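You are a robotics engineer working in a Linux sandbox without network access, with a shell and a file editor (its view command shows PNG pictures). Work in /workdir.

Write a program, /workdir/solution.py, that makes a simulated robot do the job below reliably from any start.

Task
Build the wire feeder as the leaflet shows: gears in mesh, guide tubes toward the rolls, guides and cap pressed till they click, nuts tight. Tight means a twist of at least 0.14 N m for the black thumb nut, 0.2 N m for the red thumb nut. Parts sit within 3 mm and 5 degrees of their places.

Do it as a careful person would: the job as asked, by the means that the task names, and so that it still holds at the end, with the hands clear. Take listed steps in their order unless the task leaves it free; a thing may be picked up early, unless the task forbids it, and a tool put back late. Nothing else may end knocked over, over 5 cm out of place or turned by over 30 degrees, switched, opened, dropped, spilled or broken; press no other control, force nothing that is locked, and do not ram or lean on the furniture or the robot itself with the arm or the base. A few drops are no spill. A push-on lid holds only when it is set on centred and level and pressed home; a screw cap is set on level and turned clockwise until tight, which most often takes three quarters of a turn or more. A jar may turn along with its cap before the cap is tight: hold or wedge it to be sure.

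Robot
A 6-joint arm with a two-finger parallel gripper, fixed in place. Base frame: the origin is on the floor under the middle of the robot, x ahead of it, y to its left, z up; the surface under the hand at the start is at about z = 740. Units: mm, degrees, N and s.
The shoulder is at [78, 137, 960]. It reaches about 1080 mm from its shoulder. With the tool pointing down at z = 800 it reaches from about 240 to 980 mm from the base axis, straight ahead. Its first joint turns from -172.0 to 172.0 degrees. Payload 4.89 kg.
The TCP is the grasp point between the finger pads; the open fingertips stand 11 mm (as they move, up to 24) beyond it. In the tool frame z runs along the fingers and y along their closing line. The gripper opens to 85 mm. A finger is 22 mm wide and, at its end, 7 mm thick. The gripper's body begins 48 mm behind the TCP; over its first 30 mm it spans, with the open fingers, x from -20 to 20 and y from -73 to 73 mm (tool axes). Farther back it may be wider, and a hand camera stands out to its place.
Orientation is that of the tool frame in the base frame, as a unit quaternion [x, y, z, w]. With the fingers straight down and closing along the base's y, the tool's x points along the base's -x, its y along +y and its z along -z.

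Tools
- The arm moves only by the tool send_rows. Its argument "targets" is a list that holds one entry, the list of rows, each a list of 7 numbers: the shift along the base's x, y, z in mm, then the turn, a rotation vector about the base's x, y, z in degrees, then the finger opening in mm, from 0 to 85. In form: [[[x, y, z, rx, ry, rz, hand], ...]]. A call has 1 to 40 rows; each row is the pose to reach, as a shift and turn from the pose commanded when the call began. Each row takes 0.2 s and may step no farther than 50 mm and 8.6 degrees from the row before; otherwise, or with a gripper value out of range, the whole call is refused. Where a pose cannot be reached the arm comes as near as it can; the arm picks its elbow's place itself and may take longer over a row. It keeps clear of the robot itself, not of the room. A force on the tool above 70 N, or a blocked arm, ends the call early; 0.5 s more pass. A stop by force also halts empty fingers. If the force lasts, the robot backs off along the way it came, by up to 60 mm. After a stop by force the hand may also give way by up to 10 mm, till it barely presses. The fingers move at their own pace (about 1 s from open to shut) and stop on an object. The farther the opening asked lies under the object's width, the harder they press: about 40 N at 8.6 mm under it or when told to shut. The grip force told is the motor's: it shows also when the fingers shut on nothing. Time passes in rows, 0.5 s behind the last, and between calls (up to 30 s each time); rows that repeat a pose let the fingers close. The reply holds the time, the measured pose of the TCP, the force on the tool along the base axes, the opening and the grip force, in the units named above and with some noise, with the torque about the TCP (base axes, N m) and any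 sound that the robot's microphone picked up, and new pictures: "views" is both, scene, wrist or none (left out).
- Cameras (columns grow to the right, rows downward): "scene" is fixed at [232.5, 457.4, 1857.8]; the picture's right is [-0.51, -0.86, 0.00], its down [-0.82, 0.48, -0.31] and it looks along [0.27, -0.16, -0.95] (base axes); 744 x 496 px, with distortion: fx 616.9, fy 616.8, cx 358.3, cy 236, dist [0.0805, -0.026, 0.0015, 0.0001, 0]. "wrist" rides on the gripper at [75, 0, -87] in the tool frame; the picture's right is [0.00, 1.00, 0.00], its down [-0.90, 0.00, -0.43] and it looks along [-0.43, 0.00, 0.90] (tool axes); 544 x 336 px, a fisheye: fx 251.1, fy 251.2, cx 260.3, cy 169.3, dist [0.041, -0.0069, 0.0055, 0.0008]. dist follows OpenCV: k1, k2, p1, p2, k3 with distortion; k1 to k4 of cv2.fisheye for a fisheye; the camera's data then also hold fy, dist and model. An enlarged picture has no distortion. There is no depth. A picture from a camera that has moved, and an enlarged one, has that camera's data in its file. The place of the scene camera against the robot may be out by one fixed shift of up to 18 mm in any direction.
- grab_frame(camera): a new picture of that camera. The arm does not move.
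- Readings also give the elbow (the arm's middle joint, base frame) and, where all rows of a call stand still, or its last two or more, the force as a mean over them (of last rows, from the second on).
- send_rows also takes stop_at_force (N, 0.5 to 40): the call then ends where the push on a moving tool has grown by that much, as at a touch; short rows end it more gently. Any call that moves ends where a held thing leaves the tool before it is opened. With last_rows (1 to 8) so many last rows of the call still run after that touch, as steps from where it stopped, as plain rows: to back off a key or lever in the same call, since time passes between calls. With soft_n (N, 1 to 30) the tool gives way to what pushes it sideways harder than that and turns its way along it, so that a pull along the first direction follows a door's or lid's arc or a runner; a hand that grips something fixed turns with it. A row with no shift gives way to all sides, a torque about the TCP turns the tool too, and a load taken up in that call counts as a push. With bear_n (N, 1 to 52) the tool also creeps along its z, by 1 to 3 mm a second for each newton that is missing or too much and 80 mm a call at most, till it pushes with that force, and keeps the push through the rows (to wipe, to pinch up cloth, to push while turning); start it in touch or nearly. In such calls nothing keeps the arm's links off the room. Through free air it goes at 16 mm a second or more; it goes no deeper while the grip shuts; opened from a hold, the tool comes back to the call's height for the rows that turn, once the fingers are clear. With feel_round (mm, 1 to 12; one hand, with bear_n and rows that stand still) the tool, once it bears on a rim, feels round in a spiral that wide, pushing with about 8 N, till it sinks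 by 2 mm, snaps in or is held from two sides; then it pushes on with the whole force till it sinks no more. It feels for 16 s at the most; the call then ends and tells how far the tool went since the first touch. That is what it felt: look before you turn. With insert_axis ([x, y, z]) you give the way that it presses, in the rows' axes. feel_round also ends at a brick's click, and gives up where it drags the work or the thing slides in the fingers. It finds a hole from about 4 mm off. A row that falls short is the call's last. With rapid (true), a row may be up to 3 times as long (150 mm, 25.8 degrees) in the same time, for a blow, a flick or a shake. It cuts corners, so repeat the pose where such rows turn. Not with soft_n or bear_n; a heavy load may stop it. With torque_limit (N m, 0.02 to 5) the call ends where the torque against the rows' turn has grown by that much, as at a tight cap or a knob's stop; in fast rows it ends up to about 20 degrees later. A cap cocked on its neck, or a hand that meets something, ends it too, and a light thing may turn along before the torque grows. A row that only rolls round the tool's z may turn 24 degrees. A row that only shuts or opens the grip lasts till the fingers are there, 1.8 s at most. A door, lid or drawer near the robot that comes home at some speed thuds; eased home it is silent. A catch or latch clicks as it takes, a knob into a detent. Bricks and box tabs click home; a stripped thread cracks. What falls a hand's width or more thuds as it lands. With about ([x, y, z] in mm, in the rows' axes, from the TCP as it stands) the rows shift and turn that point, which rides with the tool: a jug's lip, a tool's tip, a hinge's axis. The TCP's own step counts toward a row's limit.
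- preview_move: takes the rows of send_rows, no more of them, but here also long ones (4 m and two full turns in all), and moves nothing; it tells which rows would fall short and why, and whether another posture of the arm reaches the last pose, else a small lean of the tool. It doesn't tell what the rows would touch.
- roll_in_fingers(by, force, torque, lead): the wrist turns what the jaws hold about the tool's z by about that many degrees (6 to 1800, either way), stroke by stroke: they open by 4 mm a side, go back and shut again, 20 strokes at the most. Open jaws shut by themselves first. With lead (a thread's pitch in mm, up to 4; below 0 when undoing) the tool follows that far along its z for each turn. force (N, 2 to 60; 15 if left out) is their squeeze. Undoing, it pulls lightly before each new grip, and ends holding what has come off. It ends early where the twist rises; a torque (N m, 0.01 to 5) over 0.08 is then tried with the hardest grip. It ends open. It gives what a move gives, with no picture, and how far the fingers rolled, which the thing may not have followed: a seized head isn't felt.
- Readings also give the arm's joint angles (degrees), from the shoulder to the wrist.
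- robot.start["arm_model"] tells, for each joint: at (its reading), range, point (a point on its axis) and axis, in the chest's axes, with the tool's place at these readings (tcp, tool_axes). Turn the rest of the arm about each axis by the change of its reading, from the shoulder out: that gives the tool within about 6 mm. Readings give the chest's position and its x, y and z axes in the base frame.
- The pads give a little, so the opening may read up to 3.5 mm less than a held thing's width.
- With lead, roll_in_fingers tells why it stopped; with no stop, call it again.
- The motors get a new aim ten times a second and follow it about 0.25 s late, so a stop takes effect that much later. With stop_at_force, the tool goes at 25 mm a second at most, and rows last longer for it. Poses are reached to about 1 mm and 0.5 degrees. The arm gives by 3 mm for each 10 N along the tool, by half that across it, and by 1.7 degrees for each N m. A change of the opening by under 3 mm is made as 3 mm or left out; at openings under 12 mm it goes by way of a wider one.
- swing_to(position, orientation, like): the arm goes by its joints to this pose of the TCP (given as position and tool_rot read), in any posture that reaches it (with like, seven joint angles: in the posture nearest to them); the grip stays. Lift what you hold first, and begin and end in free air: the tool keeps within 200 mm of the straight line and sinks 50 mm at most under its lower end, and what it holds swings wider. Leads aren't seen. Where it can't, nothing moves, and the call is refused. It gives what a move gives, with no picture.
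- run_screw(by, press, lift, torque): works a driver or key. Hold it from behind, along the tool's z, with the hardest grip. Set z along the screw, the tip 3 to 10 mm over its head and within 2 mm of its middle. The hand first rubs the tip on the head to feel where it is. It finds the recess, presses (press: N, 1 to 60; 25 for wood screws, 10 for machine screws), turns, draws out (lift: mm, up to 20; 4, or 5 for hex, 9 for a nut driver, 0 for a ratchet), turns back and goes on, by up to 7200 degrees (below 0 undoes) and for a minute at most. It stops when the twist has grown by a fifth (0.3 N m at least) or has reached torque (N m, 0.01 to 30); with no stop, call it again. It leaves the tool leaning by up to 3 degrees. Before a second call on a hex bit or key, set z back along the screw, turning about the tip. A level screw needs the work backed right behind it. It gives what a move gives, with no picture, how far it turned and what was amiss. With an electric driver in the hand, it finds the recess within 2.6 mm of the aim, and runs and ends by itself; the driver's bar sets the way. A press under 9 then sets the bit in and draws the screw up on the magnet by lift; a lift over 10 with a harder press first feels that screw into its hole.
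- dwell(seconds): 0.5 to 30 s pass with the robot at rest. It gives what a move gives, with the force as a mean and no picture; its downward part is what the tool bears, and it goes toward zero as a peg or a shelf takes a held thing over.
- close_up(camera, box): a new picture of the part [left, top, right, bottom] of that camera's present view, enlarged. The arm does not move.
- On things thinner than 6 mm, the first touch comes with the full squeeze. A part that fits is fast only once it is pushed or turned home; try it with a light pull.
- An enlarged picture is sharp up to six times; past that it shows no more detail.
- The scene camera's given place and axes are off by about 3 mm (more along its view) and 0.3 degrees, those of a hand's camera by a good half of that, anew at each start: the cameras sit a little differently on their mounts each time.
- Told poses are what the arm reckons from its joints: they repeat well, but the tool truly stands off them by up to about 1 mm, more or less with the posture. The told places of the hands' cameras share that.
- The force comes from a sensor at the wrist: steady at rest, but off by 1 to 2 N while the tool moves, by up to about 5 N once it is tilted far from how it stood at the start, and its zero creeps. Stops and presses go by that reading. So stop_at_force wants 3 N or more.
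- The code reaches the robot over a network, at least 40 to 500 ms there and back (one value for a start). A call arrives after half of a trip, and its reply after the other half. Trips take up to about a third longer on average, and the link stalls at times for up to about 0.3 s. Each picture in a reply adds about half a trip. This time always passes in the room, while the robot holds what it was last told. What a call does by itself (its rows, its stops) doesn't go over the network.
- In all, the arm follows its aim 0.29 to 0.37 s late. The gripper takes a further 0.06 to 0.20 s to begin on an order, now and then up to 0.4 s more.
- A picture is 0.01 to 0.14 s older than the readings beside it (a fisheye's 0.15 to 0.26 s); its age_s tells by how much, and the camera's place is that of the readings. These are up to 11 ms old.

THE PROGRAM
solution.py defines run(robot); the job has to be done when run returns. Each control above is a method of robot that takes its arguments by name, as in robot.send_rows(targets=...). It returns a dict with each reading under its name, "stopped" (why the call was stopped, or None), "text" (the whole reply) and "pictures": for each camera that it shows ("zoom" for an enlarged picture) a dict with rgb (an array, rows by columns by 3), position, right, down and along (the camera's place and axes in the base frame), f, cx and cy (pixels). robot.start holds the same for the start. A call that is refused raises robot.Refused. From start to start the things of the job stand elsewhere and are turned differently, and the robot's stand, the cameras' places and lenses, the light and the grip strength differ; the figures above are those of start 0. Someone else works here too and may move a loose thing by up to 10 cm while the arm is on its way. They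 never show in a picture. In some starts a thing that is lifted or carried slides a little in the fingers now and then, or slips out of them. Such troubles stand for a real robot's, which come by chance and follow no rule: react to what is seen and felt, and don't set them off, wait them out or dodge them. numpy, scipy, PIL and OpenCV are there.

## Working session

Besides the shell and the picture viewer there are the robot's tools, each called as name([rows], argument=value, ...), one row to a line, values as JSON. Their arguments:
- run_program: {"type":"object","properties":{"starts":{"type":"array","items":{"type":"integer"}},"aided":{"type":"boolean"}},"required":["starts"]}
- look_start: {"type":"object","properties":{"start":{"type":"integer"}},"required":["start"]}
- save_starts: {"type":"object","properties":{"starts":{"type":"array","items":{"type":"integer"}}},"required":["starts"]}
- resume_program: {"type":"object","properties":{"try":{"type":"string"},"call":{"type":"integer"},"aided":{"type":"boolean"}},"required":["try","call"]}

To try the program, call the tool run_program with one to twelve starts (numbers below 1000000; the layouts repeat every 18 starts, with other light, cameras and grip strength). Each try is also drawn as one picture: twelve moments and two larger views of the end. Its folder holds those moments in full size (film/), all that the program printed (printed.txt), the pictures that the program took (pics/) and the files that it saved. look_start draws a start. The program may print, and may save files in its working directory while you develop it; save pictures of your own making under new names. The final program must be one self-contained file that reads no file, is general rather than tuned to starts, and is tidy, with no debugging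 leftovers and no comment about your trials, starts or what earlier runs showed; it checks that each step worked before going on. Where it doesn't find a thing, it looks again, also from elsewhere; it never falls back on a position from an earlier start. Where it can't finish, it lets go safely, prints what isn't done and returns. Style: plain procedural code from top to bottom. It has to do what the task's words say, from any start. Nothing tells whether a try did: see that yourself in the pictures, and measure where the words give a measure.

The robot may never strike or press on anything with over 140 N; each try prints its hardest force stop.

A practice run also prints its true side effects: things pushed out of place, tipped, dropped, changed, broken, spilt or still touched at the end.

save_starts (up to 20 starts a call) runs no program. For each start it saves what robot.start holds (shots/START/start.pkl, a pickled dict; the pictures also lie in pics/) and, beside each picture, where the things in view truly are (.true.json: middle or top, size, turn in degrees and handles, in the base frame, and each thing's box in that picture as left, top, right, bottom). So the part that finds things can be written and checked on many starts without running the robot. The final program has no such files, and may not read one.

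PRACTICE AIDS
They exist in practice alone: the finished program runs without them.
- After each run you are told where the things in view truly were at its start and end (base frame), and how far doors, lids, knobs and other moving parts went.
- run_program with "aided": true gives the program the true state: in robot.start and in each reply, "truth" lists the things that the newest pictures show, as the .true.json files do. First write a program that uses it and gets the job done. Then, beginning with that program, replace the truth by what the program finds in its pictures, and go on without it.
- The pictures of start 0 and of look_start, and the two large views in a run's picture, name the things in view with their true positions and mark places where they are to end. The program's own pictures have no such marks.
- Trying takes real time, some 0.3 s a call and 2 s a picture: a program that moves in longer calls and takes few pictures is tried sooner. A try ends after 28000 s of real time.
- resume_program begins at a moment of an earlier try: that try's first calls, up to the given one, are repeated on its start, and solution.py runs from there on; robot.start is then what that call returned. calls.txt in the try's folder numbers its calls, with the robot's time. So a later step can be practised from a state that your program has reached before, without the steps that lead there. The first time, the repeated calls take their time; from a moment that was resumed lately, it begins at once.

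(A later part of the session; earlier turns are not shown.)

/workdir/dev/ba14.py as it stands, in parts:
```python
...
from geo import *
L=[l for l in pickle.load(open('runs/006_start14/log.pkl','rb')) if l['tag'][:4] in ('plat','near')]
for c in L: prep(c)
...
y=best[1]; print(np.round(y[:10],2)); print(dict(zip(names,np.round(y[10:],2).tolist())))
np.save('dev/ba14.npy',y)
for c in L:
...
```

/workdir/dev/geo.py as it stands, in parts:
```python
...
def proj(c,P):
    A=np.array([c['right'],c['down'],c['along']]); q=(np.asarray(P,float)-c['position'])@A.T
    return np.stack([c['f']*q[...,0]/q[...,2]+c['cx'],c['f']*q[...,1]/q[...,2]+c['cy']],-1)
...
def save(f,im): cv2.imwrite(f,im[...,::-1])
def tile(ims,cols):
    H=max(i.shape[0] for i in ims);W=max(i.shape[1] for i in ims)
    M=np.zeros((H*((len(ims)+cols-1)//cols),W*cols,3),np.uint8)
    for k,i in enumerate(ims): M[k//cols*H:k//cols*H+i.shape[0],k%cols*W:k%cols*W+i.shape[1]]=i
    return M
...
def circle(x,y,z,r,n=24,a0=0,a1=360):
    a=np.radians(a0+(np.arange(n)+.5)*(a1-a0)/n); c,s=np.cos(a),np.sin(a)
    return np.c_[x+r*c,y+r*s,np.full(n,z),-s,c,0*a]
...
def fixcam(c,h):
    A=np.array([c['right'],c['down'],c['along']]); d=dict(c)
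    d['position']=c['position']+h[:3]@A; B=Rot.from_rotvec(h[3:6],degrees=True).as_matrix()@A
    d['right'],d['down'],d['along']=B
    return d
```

View /workdir/pics/m.png

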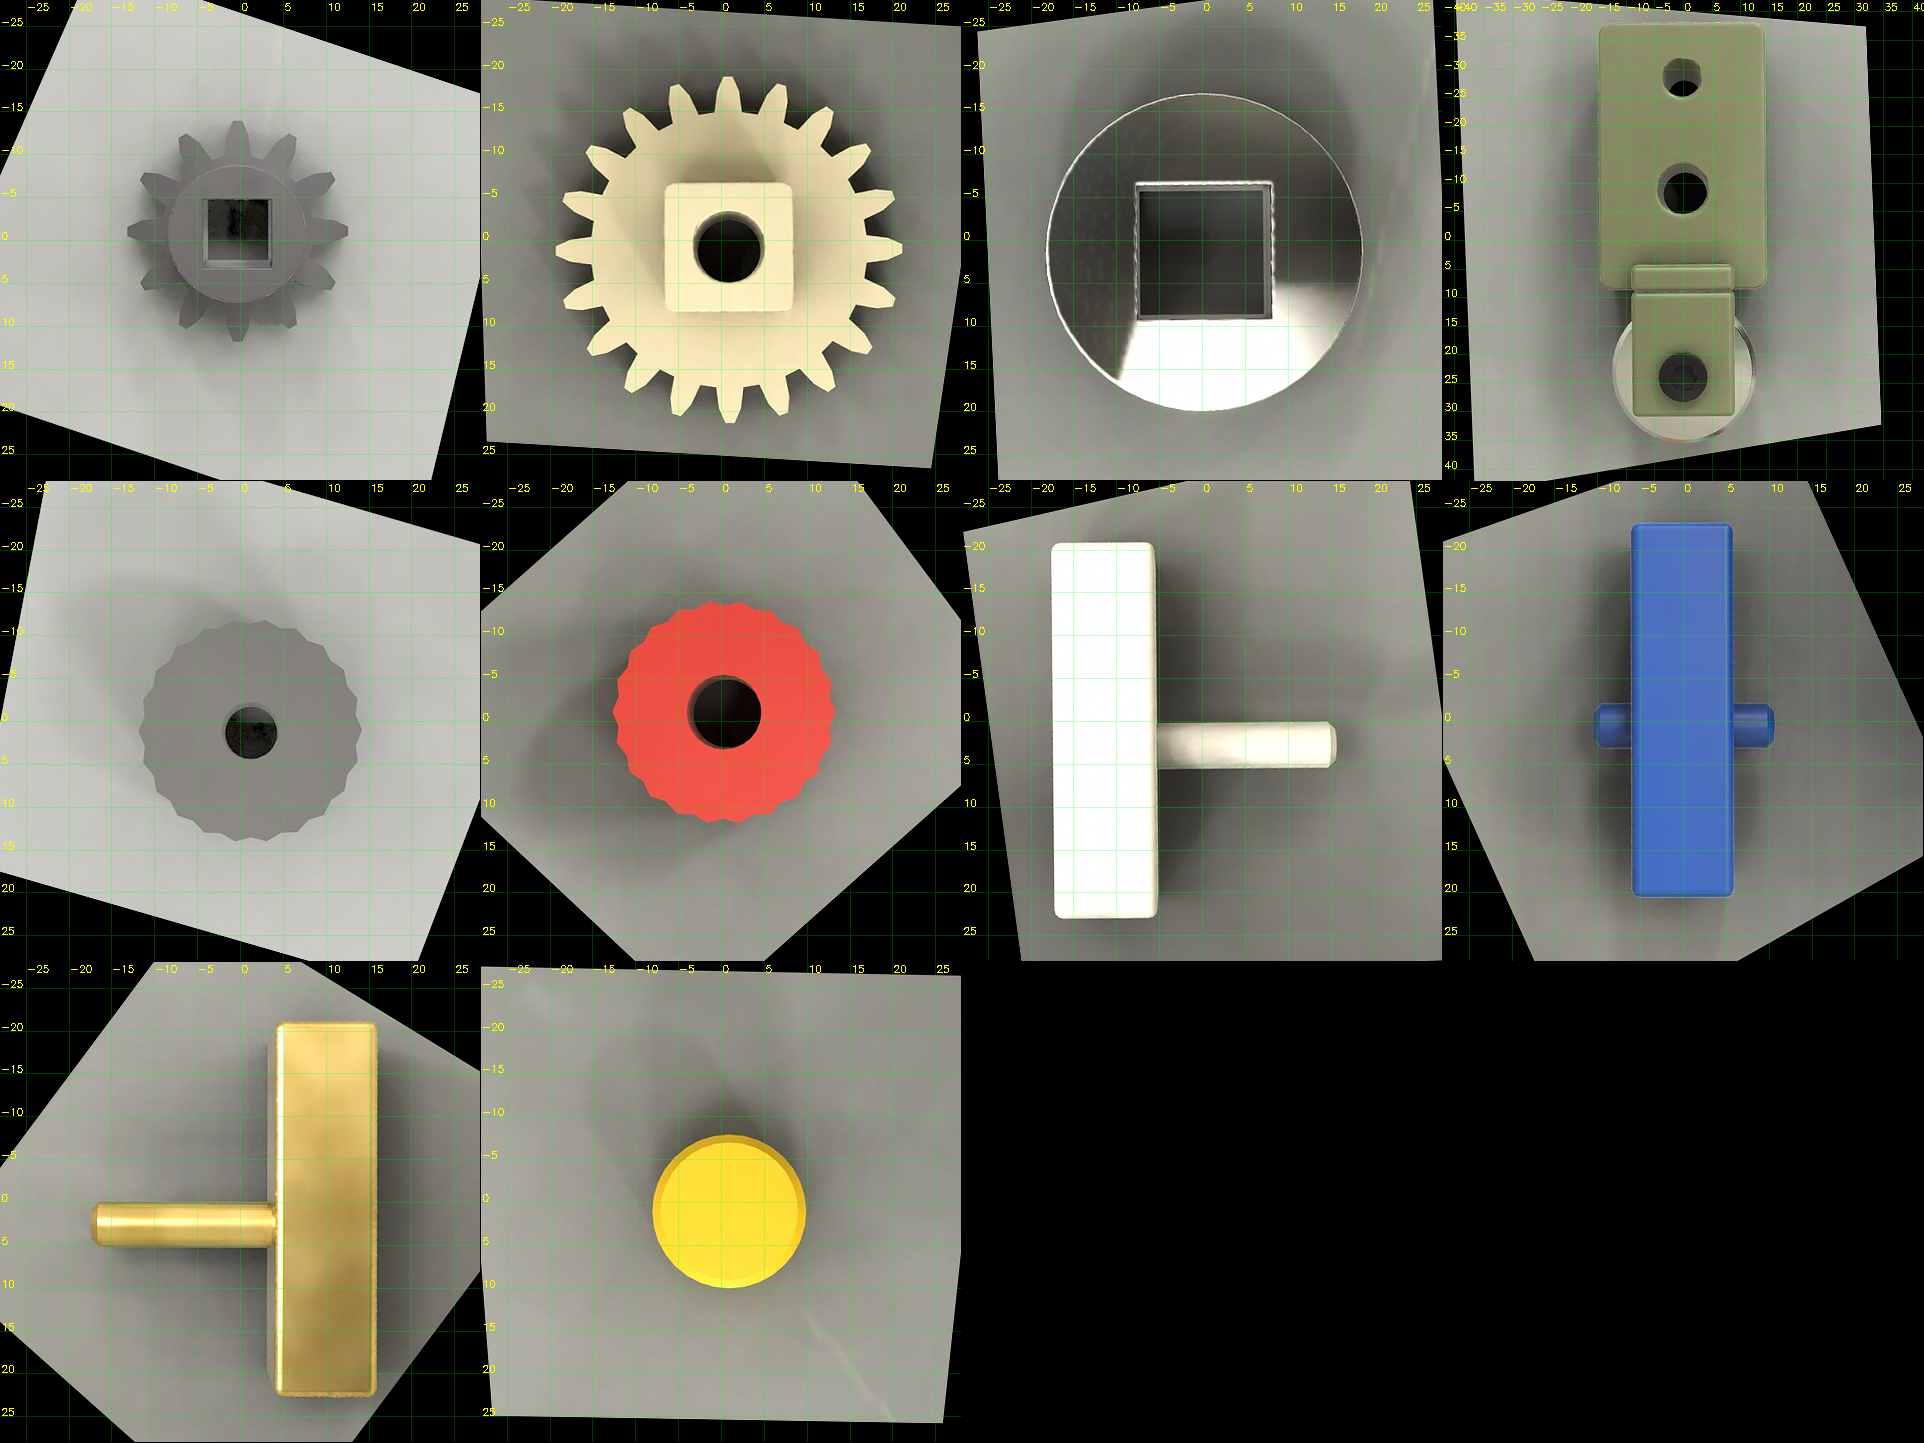

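View /workdir/pics/m2.png

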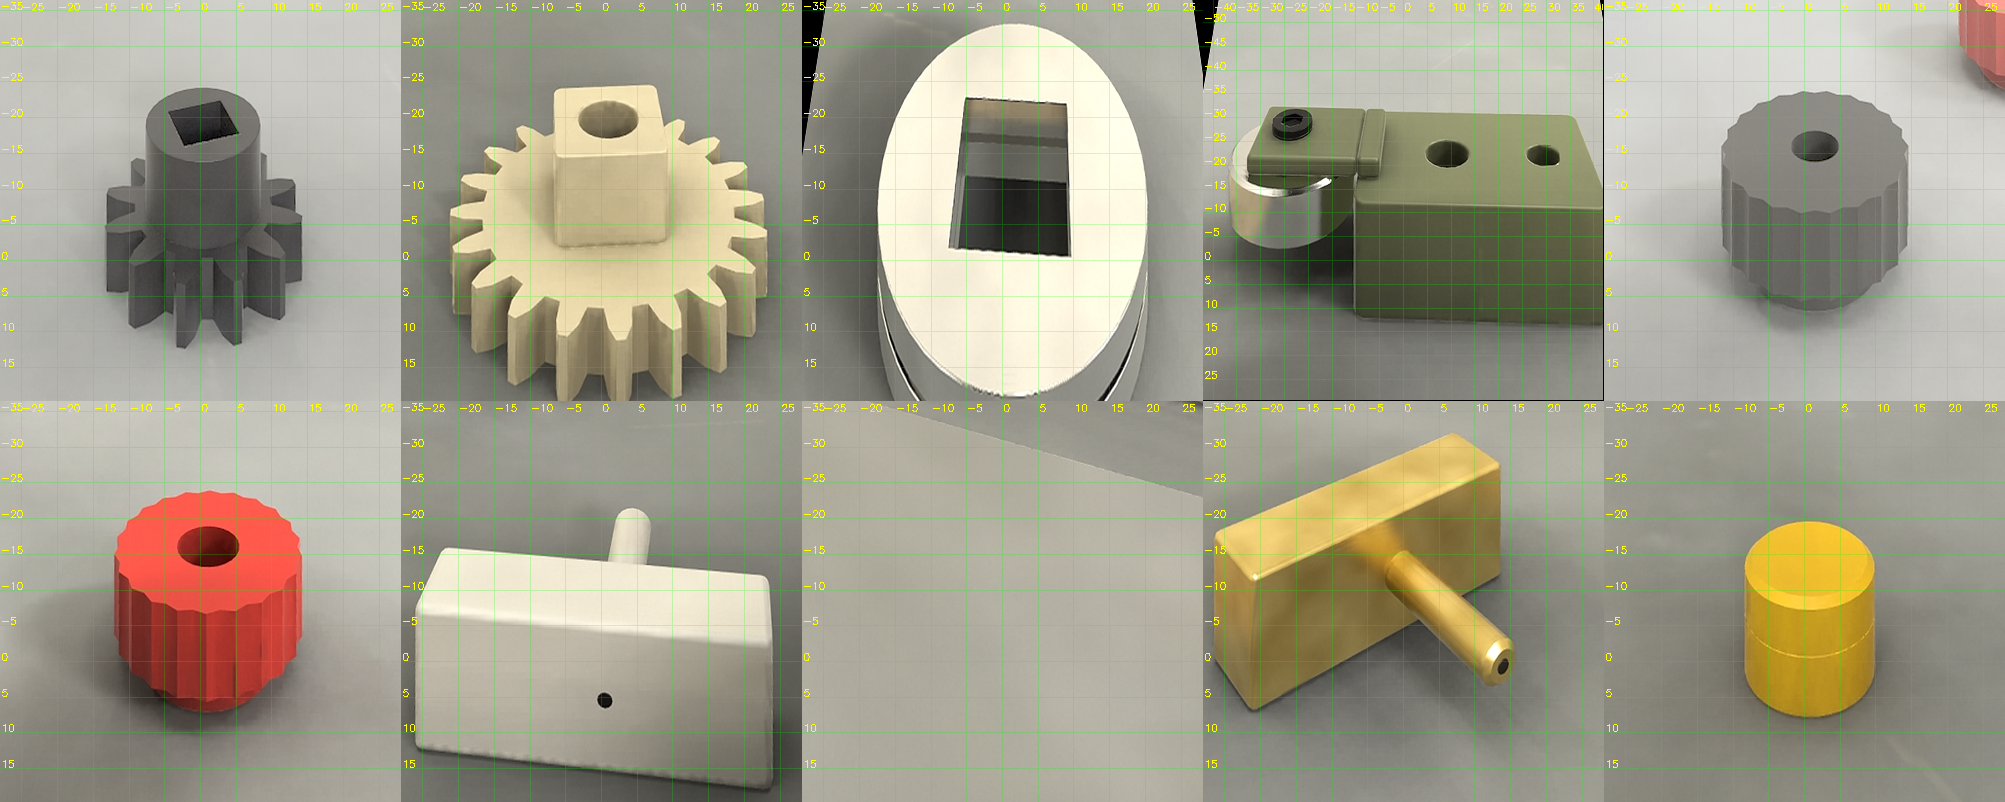

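```bash
cd /workdir; mkdir -p src; cat > src/a_shapes.py <<'E'
"""Assembles the wire feeder in the leaflet's order.

Poses are 4x4 matrices in the base frame, in mm and degrees. Every part is found by fitting
a small edge model to pictures of the hand camera: on the table, in the fingers and in its seat.
"""
import cv2
import numpy as np
from scipy.spatial.transform import Rotation

TABLE = 740.0
PLATE_HEIGHT = 59.0


# ---------------------------------------------------------------- poses

def shift(x=0.0, y=0.0, z=0.0):
    pose = np.eye(4)
    pose[:3, 3] = x, y, z
    return pose


def turn(x=0.0, y=0.0, z=0.0):
    """The pose that turns by this rotation vector."""
    pose = np.eye(4)
    pose[:3, :3] = Rotation.from_rotvec([x, y, z], degrees=True).as_matrix()
    return pose


def rotvec(pose):
    return Rotation.from_matrix(pose[:3, :3]).as_rotvec(degrees=True)


def inverse(pose):
    return np.linalg.inv(pose)


def apply(pose, points):
    return np.asarray(points, float) @ pose[:3, :3].T + pose[:3, 3]


def nudged(pose, step):
    """The pose shifted by step[:3] and turned in place by step[3:], both in its parent's axes."""
    result = turn(*step[3:]) @ pose
    result[:3, 3] = pose[:3, 3] + step[:3]
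    return result


def heading(vector):
    return np.degrees(np.arctan2(vector[1], vector[0]))


def wrap(angle, period=360.0):
    return (angle + period / 2) % period - period / 2


def angle_between(a, b):
    return np.degrees(np.arccos(np.clip(np.dot(a, b), -1, 1)))


def length(vector):
    return float(np.linalg.norm(vector))


DOWN = turn(y=180)


# ---------------------------------------------------------------- shapes

def disc(radius, x=0.0, y=0.0, corners=32):
    angles = np.linspace(0, 2 * np.pi, corners, endpoint=False)
    return np.c_[x + radius * np.cos(angles), y + radius * np.sin(angles)]


def oblong(width, depth, x=0.0, y=0.0):
    return np.array([[-1, -1], [1, -1], [1, 1], [-1, 1]]) * [width / 2, depth / 2] + [x, y]


def teeth(count, pitch_radius):
    tooth = np.array([[-2.6, -1.55, 0], [0, -1.3, 0], [2, -0.55, 0], [2, 0.55, 0], [0, 1.3, 0], [-2.6, 1.55, 0]])
    tooth[:, 0] += pitch_radius
    return np.vstack([apply(turn(z=360 * k / count), tooth)[:, :2] for k in range(count)])


def edge_points(start, end, spacing, faces=np.zeros(6)):
    """Rows of point, direction and, for an edge that shows only in outline, its two faces' normals."""
    size = length(end - start)
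    count = max(1, int(size / spacing))
    along = (np.arange(count) + 0.7) / (count + 0.4)
    return np.c_[start + along[:, None] * (end - start), np.tile(np.r_[(end - start) / size, faces], (count, 1))]


def rim(outline, z, spacing=1.5):
    """A closed flat edge that hides nothing."""
    corners = np.c_[outline, np.full(len(outline), z)]
    edges = [edge_points(a, b, spacing) for a, b in zip(corners, np.roll(corners, -1, 0))]
    return {'edges': np.vstack(edges), 'solids': []}


def prism(outline, bottom, top, spacing=1.5, show='bottom top sides'):
    """A convex upright solid with those of its edges that are named in show."""
    sides = np.roll(outline, -1, 0) - outline
    normals = np.c_[sides[:, 1], -sides[:, 0], np.zeros(len(sides))] / np.hypot(*sides.T)[:, None]
    planes = np.r_[np.c_[normals, -(normals[:, :2] * outline).sum(1)], [[0, 0, 1, -top], [0, 0, -1, bottom]]]
    edges = [np.zeros((0, 12))]
    edges += [rim(outline, z, spacing)['edges'] for name, z in (('bottom', bottom), ('top', top)) if name in show]
    if 'sides' in show:
        for corner, before, after in zip(outline, np.roll(normals, 1, 0), normals):
            faces = np.r_[before, after] if before @ after > 0.5 else np.zeros(6)
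            edges.append(edge_points(np.r_[corner, bottom], np.r_[corner, top], spacing, faces))
    return {'edges': np.vstack(edges), 'solids': [planes]}


def moved(shape, pose):
    edges = (shape['edges'].reshape(-1, 4, 3) @ pose[:3, :3].T).reshape(-1, 12)
    edges[:, :3] += pose[:3, 3]
    back = inverse(pose)
    return {'edges': edges, 'solids': [planes @ back for planes in shape['solids']]}


def joined(*shapes):
    return {'edges': np.vstack([shape['edges'] for shape in shapes]),
            'solids': [planes for shape in shapes for planes in shape['solids']]}


def visible_edges(shape, eye, screens=()):
    """The edge points that an eye sees past the shape's own solids and the screens."""
    edges = shape['edges']
    rays = eye - edges[:, :3]
    edges = edges[(rays * edges[:, 6:9]).sum(1) * (rays * edges[:, 9:12]).sum(1) <= 0]
    for margin, solids in ((-0.2, shape['solids']), (0.8, screens)):
        for planes in solids:
            outside = edges[:, :3] @ planes[:, :3].T + planes[:, 3] - margin
            rate = (eye - edges[:, :3]) @ planes[:, :3].T + 1e-9
            crossing = -outside / rate
            enter = np.where(rate < 0, crossing, 0).max(1).clip(0)
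            leave = np.where(rate > 0, crossing, 1).min(1)
            edges = edges[enter >= leave]
    return edges[:, :6]


# ---------------------------------------------------------------- the kit
# A part's origin is the middle of its foot (an arm's: the foot of its stud hole), with z up.
# The plate's origin is the middle of its top, with x toward OUT and y toward the studs.

DRIVE = (0.0, -43.9)
SHAFTS = ((-30.0, -31.1), (30.0, -31.1))
STUDS = ((-30.0, 33.5), (30.0, 33.5))
SOCKETS = ((-78.0, -12.5), (0.0, -12.5), (78.0, -12.5))
PIN_BEHIND_STUD = 20.0
POST_HEIGHT = 28.0

PLATE = joined(
    rim(oblong(200, 155), 0, 8),
    *[rim(disc(4, x, y, 16), 0.3) for x in (-90, 90) for y in (-67.5, 67.5)],
    *[rim(oblong(12.6, 18.6, *at), 0) for at in SOCKETS],
    *[prism(disc(4.5, *at, 8), 0, POST_HEIGHT, show='') for at in (DRIVE, *SHAFTS, *STUDS)])


def guide_shape(tube_from, tube_to):
    tube = moved(prism(disc(2.75, corners=16), tube_from, tube_to, show='sides'), shift(z=24) @ turn(y=90))
    return joined(prism(oblong(12, 18), 0, 44), tube)


def nut_shape(bore):
    return joined(prism(disc(12.7), 3, 16), prism(disc(8.5), 0, 3, show='bottom'), rim(disc(bore, corners=16), 16),
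                  rim(disc(bore, corners=16), 0))


SHAPES = {
    'pinion': joined(rim(teeth(12, 12), 8), prism(disc(9.4), 0, 8, show=''),
                     prism(disc(8), 8, 19.5, show='top sides'), rim(oblong(8.3, 8.3), 19.5, 0.7)),
    'gear': joined(rim(teeth(20, 20), 8), prism(disc(17.4), 0, 8, show=''),
                   prism(oblong(15, 15), 8, 20, 1.0, show='top sides'), rim(disc(4.2, corners=24), 20)),
    'cap': prism(disc(9), 0, 14.2),
    'inlet guide': guide_shape(6, 27),
    'centre guide': guide_shape(-10, 10),
    'outlet guide': guide_shape(6, 27),
    'roll': joined(prism(disc(18.5, corners=48), 0, 12), rim(oblong(15.8, 15.8), 12, 1.2)),
    'black nut': nut_shape(3.2),
    'red nut': nut_shape(4.2),
    'arm': joined(prism(oblong(30, 48, 0, 6), 0, 21), prism(oblong(18, 26, 0, -26.5), 21, 24, show='top'),
                  prism(disc(13, 0, -33), 10, 20, show='sides'), rim(disc(4.4, corners=24), 21),
                  rim(disc(3.3, 0, PIN_BEHIND_STUD, 20), 21), rim(disc(4.3, 0, -33, 16), 26)),
}
E
cat > src/b_fit.py <<'E'


# ---------------------------------------------------------------- fitting shapes to pictures

def project(shot, points):
    """Pixels of points that are given in the camera's frame."""
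    return shot['f'] * points[..., :2] / np.maximum(points[..., 2:3], 1.0) + shot['centre']


def sample(image, pixels):
    pixels = pixels.astype(np.float32)
    return cv2.remap(image, pixels[..., 0], pixels[..., 1], cv2.INTER_LINEAR, borderMode=cv2.BORDER_REPLICATE)


def inside(shot, pixels, margin=3):
    return ((pixels > margin) & (pixels < np.array(shot['rgb'].shape[1::-1]) - margin)).all(-1)


def tones(rgb):
    """The picture on a scale on which dark and bright edges compare, whatever the exposure."""
    image = np.sqrt(rgb.astype(np.float32) + 4)
    return cv2.GaussianBlur(image / np.median(image), (0, 0), 0.9)


def edges_in_view(shot, shape, pose, screens=()):
    """Visible edge points in the shape's frame, with their pixels and their unit normals in the picture."""
    to_camera = inverse(shot['camera']) @ pose
    solids = [planes @ pose for planes in (*shot['screens'], *screens)]
    edges = visible_edges(shape, inverse(to_camera)[:3, 3], solids)
    pixels = project(shot, apply(to_camera, edges[:, :3]))
    along = project(shot, apply(to_camera, edges[:, :3] + edges[:, 3:])) - pixels
    size = np.hypot(*along.T) + 1e-9
    keep = inside(shot, pixels) & (size > 0.3 * shot['f'] / max(length(to_camera[:3, 3]), 1))
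    return edges[keep, :3], pixels[keep], (along[:, ::-1] * [1, -1] / size[:, None])[keep]


def nearest_edges(shot, pixels, normals, reach):
    """For each pixel: how far along its normal, within reach, the picture has an edge, and how clear it is."""
    steps = np.arange(-np.ceil(reach) - 1.5, np.ceil(reach) + 2, 0.5)
    line = pixels[:, None] + steps[:, None] * normals[:, None]
    profile = sum(sample(shot['tones'], line + k * (normals[:, ::-1] * [1, -1])[:, None]) for k in (-2, 0, 2)) / 3
    slope = np.linalg.norm(profile[:, 2:] - profile[:, :-2], axis=2)
    steps = steps[2:-2]
    before, middle, after = slope[:, :-2], slope[:, 1:-1], slope[:, 2:]
    peaks = np.sqrt(middle) * (middle >= before) * (middle >= after) * np.exp(-0.5 * (steps / reach) ** 2)
    best = np.arange(len(pixels)), peaks.argmax(1)
    bend = np.minimum(before[best] - 2 * middle[best] + after[best], -1e-9)
    offsets = steps[best[1]] + 0.25 * np.clip((before[best] - after[best]) / bend, -2, 2)
    return offsets, np.clip((middle[best] - 0.008) / 0.03, 0, 1) * (peaks[best] > 0)


def adjust(shots, shape, locate, spread, reaches, screens=()):
    """Least squares over edge points, with reaches in mm.

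    locate(shot, x) gives the camera's and the shape's pose; spread is the prior of each entry of x (0: fixed).
    Returns x and the share of the edge points that lie on an edge of the picture.
    """
    spread = np.array(spread, float)
    free = np.flatnonzero(spread)
    x = np.zeros(len(spread))
    share = 0.0
    for reach in reaches:
        matrix, vector = np.diag(spread[free] ** -2), -x[free] / spread[free] ** 2
        support = []
        for shot in shots:
            camera, pose = locate(shot, x)
            points, pixels, normals = edges_in_view({**shot, 'camera': camera}, shape, pose, screens)
            if len(points) < 8:
                continue
            scale = shot['f'] / np.median(apply(inverse(camera) @ pose, points)[:, 2])
            window = max(reach * scale, 1.5)
            offsets, clear = nearest_edges(shot, pixels, normals, window)
            slopes = []
            for k in free:
                camera, pose = locate(shot, x + 0.01 * np.eye(len(x))[k])
                slopes.append(((project(shot, apply(inverse(camera) @ pose, points)) - pixels) * normals).sum(1) * 100)
            slopes = np.array(slopes).T
            weights = clear / (1 + (offsets / (0.4 * window)) ** 2) / (0.4 * scale) ** 2
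            matrix += slopes.T @ (slopes * weights[:, None])
            vector += slopes.T @ (offsets * weights)
            support.append(clear * (np.abs(offsets) < max(0.35 * scale, 1.0)))
        if not support:
            return x, 0.0
        x[free] += np.linalg.solve(matrix, vector)
        share = float(np.concatenate(support).mean())
    return x, share


FINE = (1.5, 1.5, 1.0, 1.0, 0.7, 0.5, 0.5, 0.5)


def fit(shot, shape, pose, spread, reaches=FINE, screens=(), axes=np.eye(4), about=(0, 0, 0)):
    """Refines a pose. spread: how far it may shift along and turn about the given axes, round its point about."""
    pivot = axes.copy()
    pivot[:3, 3] = apply(pose, about)
    rest = inverse(pivot) @ pose

    def locate(shot, x):
        return shot['camera'], pivot @ nudged(np.eye(4), x) @ rest

    x, share = adjust([shot], shape, locate, spread, reaches, screens)
    return locate(shot, x)[1], share


def edge_maps(shot, cell):
    """How clearly the picture, shrunk to cells of that many pixels, has an edge in each of twelve directions."""
    image = cv2.resize(shot['tones'], None, fx=1 / cell, fy=1 / cell, interpolation=cv2.INTER_AREA)
    dx, dy = cv2.Scharr(image, -1, 1, 0) / 16, cv2.Scharr(image, -1, 0, 1) / 16
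    maps = []
    for angle in np.arange(12) * np.pi / 12:
        across = np.linalg.norm(dx * np.cos(angle) + dy * np.sin(angle), axis=2)
        along = np.linalg.norm(dy * np.cos(angle) - dx * np.sin(angle), axis=2)
        clear = np.maximum(across - 1.5 * along, 0).astype(np.float32)
        maps.append(np.pad(cv2.GaussianBlur(clear / (clear + 0.06), (0, 0), 0.7), 1))
    return np.array(maps)


def search(shot, shape, poses, offsets, step, screens=()):
    """The best of the poses, each tried at all the offsets (about step mm apart), with its score."""
    to_camera = inverse(shot['camera'])
    cell = max(1.0, 0.6 * step * shot['f'] / apply(to_camera, poses[0][:3, 3])[2])
    maps = edge_maps(shot, cell)
    moves = (offsets @ to_camera[:3, :3].T).astype(np.float32)
    best, best_score = poses[0], 0.0
    for pose in poses:
        points, _, normals = edges_in_view(shot, shape, pose, screens)
        if len(points) < 12:
            continue
        cells = (project(shot, apply(to_camera @ pose, points).astype(np.float32)[:, None] + moves) + 0.5) / cell + 1
        cells = np.clip(cells, 0, np.array(maps.shape[:0:-1]) - 1).astype(int)
        direction = np.round(np.arctan2(normals[:, 1], normals[:, 0]) * 12 / np.pi).astype(int) % 12
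        scores = maps[direction[:, None], cells[..., 1], cells[..., 0]].sum(0) / (len(points) + 10)
        if scores.max() > best_score:
            best, best_score = shift(*offsets[scores.argmax()]) @ pose, float(scores.max())
    return best, best_score


def grid(span, step, first=(1, 0, 0), second=(0, 1, 0)):
    """Offsets in the plane of two directions, up to span from the middle."""
    marks = np.arange(-span, span + step / 2, step)
    pairs = np.array([(a, b) for a in marks for b in marks if np.hypot(a, b) <= span + step / 2])
    return pairs @ np.array([first, second], float)


def spun(pose, angles, about=(0, 0, 0)):
    """The pose turned by each of the angles round the upright through its point about."""
    pivot = shift(*apply(pose, about))
    return [pivot @ turn(z=angle) @ inverse(pivot) @ pose for angle in angles]
E
cat > dev/lib.py <<'E'
import sys,glob,pickle,json,os,time
import numpy as np
np.set_printoptions(suppress=True,linewidth=200,precision=2)
exec(''.join(open(f).read() for f in sorted(glob.glob('/workdir/src/[a-y]_*.py'))))
from geo import tile,save
def mkshot(c):
    T=np.eye(4); T[:3,:3]=np.array([c['right'],c['down'],c['along']]).T; T[:3,3]=c['position']
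    return dict(camera=T,f=c['f'],centre=np.array([c['cx'],c['cy']],np.float32),rgb=c['rgb'],tones=tones(c['rgb']),screens=[])
def overlay(shot,items,gain=1,up=1,txt=None,screens=()):
    im=(255*(shot['rgb']/255.)**(1/gain)).astype(np.uint8)
    if up!=1: im=cv2.resize(im,None,fx=up,fy=up,interpolation=cv2.INTER_AREA if up<1 else cv2.INTER_CUBIC)
    for shape,pose in items:
        for u in edges_in_view(shot,shape,pose,screens)[1]:
            cv2.circle(im,tuple(int(round(((v+.5)*up-.5)*8)) for v in u),6,(255,0,255),-1,cv2.LINE_AA,3)
    if txt: cv2.putText(im,txt,(3,14),0,.45,(0,255,0),1,cv2.LINE_AA)
    return im
NAMES={'black pinion':'pinion','cream gear':'gear','steel feed roll':'roll','green pressure arm':'arm','black thumb nut':'black nut','red thumb nut':'red nut','white inlet guide':'inlet guide','blue centre guide':'centre guide','brass outlet guide':'outlet guide','yellow shaft cap':'cap'}
def truepose(t):
    k=NAMES[t['name']]; T=shift(*t['centre'][:2],740)@turn(z=t['yaw'])
    if k=='arm': T=T@shift(0,8,0)
    if 'guide' in k:
        T=T@shift(0,22,9)@turn(x=90)
        if k=='inlet guide': T=T@shift(-11,0,0)
        if k=='outlet guide': T=T@turn(z=180)@shift(-11,0,0)
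    return k,T
E
cat > dev/t1.py <<'E'
from lib import *
import geo
y=np.load('dev/ba14.npy')
L={l['tag']:geo.fixcam(l,y) for l in pickle.load(open('runs/006_start14/log.pkl','rb'))}
ims=[]
for n,c in L.items():
    if not n.endswith('_top'): continue
    k,T=truepose(c['t']); s=mkshot(c); t0=time.time()
    P,sc=search(s,SHAPES[k],spun(T,np.arange(-40,45,4)),grid(10,1),1)
    P,sh=fit(s,SHAPES[k],P,[3,3,0,0,0,5])
    print(k,round(sc,2),round(sh,2),P[:3,3]-T[:3,3],rotvec(P@inverse(T)),round(time.time()-t0,2))
    s2=mkshot(L[n.replace('_top','_side')])
    P2,sh2=fit(s2,SHAPES[k],P,[3,3,0,0,0,2]); print('    side',round(sh2,2),P2[:3,3]-P[:3,3])
    if k in('cap','black nut','outlet guide','centre guide'): continue
    ims+= [overlay(s,[(SHAPES[k],P)],2 if k=='pinion' else 1,.9), overlay(s2,[(SHAPES[k],P2)],2 if k=='pinion' else 1,.9)]
save('pics/m.png',tile(ims,4))
E
PYTHONPATH=dev python3 dev/t1.py
```

```text
Traceback (most recent call last):
  File "/workdir/dev/t1.py", line 1, in <module>
    from lib import *
  File "/workdir/dev/lib.py", line 4, in <module>
    exec(''.join(open(f).read() for f in sorted(glob.glob('/workdir/src/[a-y]_*.py'))))
    ~~~~^^^^^^^^^^^^^^^^^^^^^^^^^^^^^^^^^^^^^^^^^^^^^^^^^^^^^^^^^^^^^^^^^^^^^^^^^^^^^^^
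  File "<string>", line 6, in <module>
ModuleNotFoundError: No module named 'cv2'
```

View /workdir/pics/m.png

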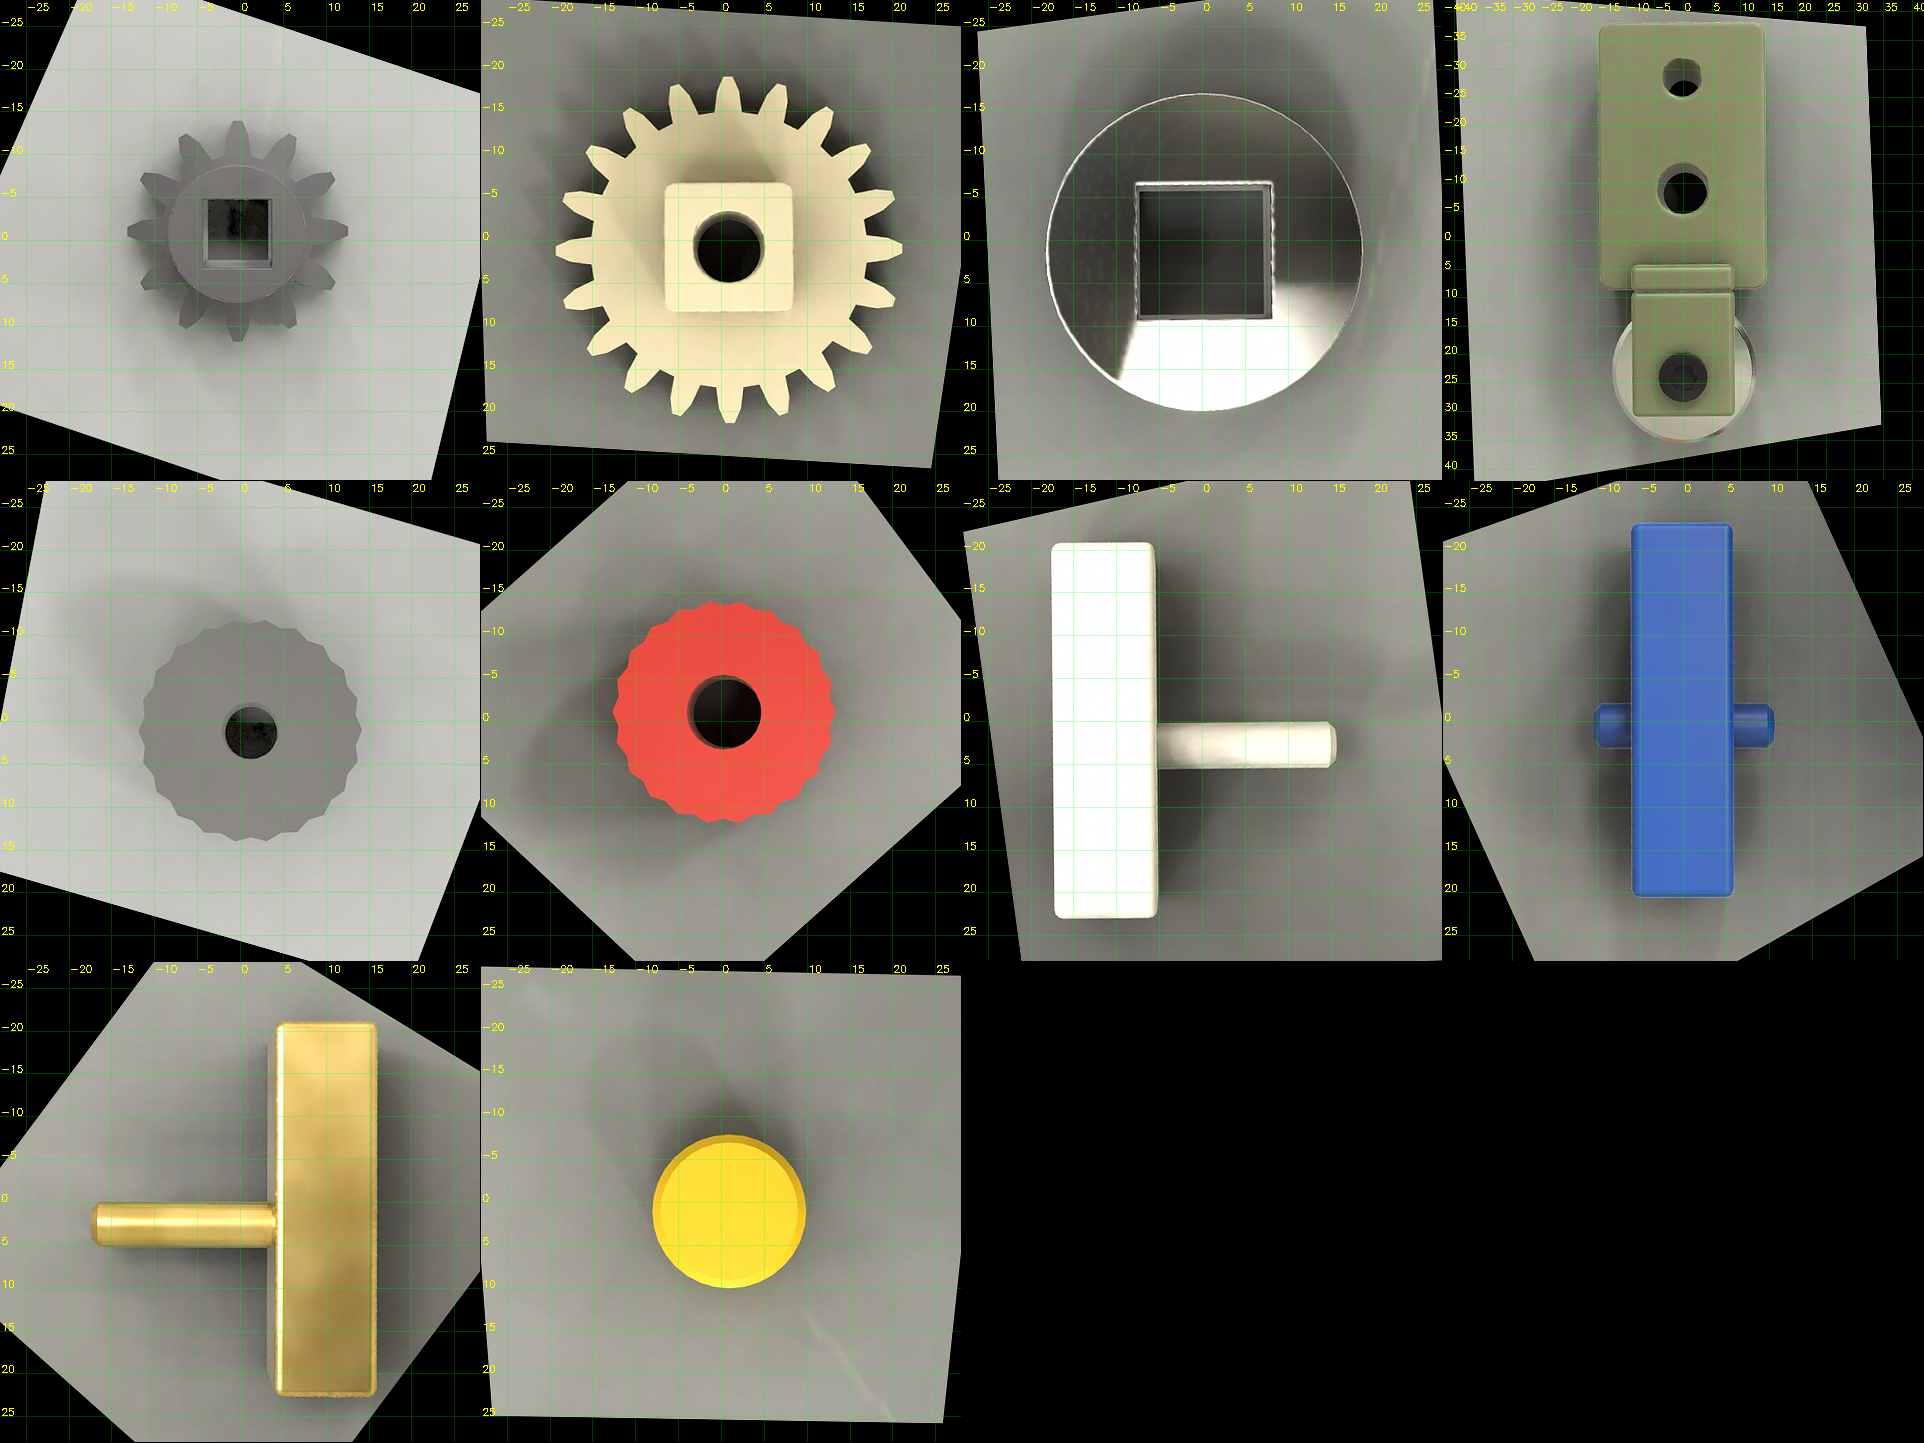

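```bash
cd /workdir; echo $PYTHONPATH; python3 dev/t1.py
```

```text
pinion 0.4 0.87 [ 0.09 -0.85  0.  ] [0.   0.   0.09] 0.06
    side 0.96 [0.03 0.42 0.  ]
gear 0.65 1.0 [ 0.35 -1.09  0.  ] [0.   0.   0.35] 0.09
    side 0.94 [0.3  0.35 0.  ]
roll 0.61 0.99 [ 0.43 -1.35  0.  ] [0.   0.   0.31] 0.05
    side 0.99 [ 0.3  -0.01  0.  ]
arm 0.56 0.84 [ 0.13 -1.13  0.  ] [0.  0.  0.5] 0.1
    side 0.68 [ 2.   -0.39  0.  ]
black nut 0.5 0.91 [-0.61 -1.57  0.  ] [ 0.  0. -0.] 0.03
    side 0.8 [0.87 0.19 0.  ]
red nut 0.62 0.94 [ 0.7  -0.93  0.  ] [0. 0. 4.] 0.03
    side 0.84 [-0.31 -0.31  0.  ]
inlet guide 0.76 1.0 [ 0.01 -1.23  0.  ] [0.   0.   0.49] 0.05
    side 0.98 [-0.23 -0.14  0.  ]
centre guide 0.59 0.98 [ 0.31 -1.3   0.  ] [-0.   -0.    0.12] 0.05
    side 0.0 [0. 0. 0.]
outlet guide 0.64 0.99 [ 0.68 -1.05  0.  ] [-0.    0.   -0.17] 0.05
    side 0.78 [-0.33 -0.26  0.  ]
cap 0.6 1.0 [ 0.23 -1.36  0.  ] [  0.   0. -24.] 0.02
    side 1.0 [0.04 0.46 0.  ]
```

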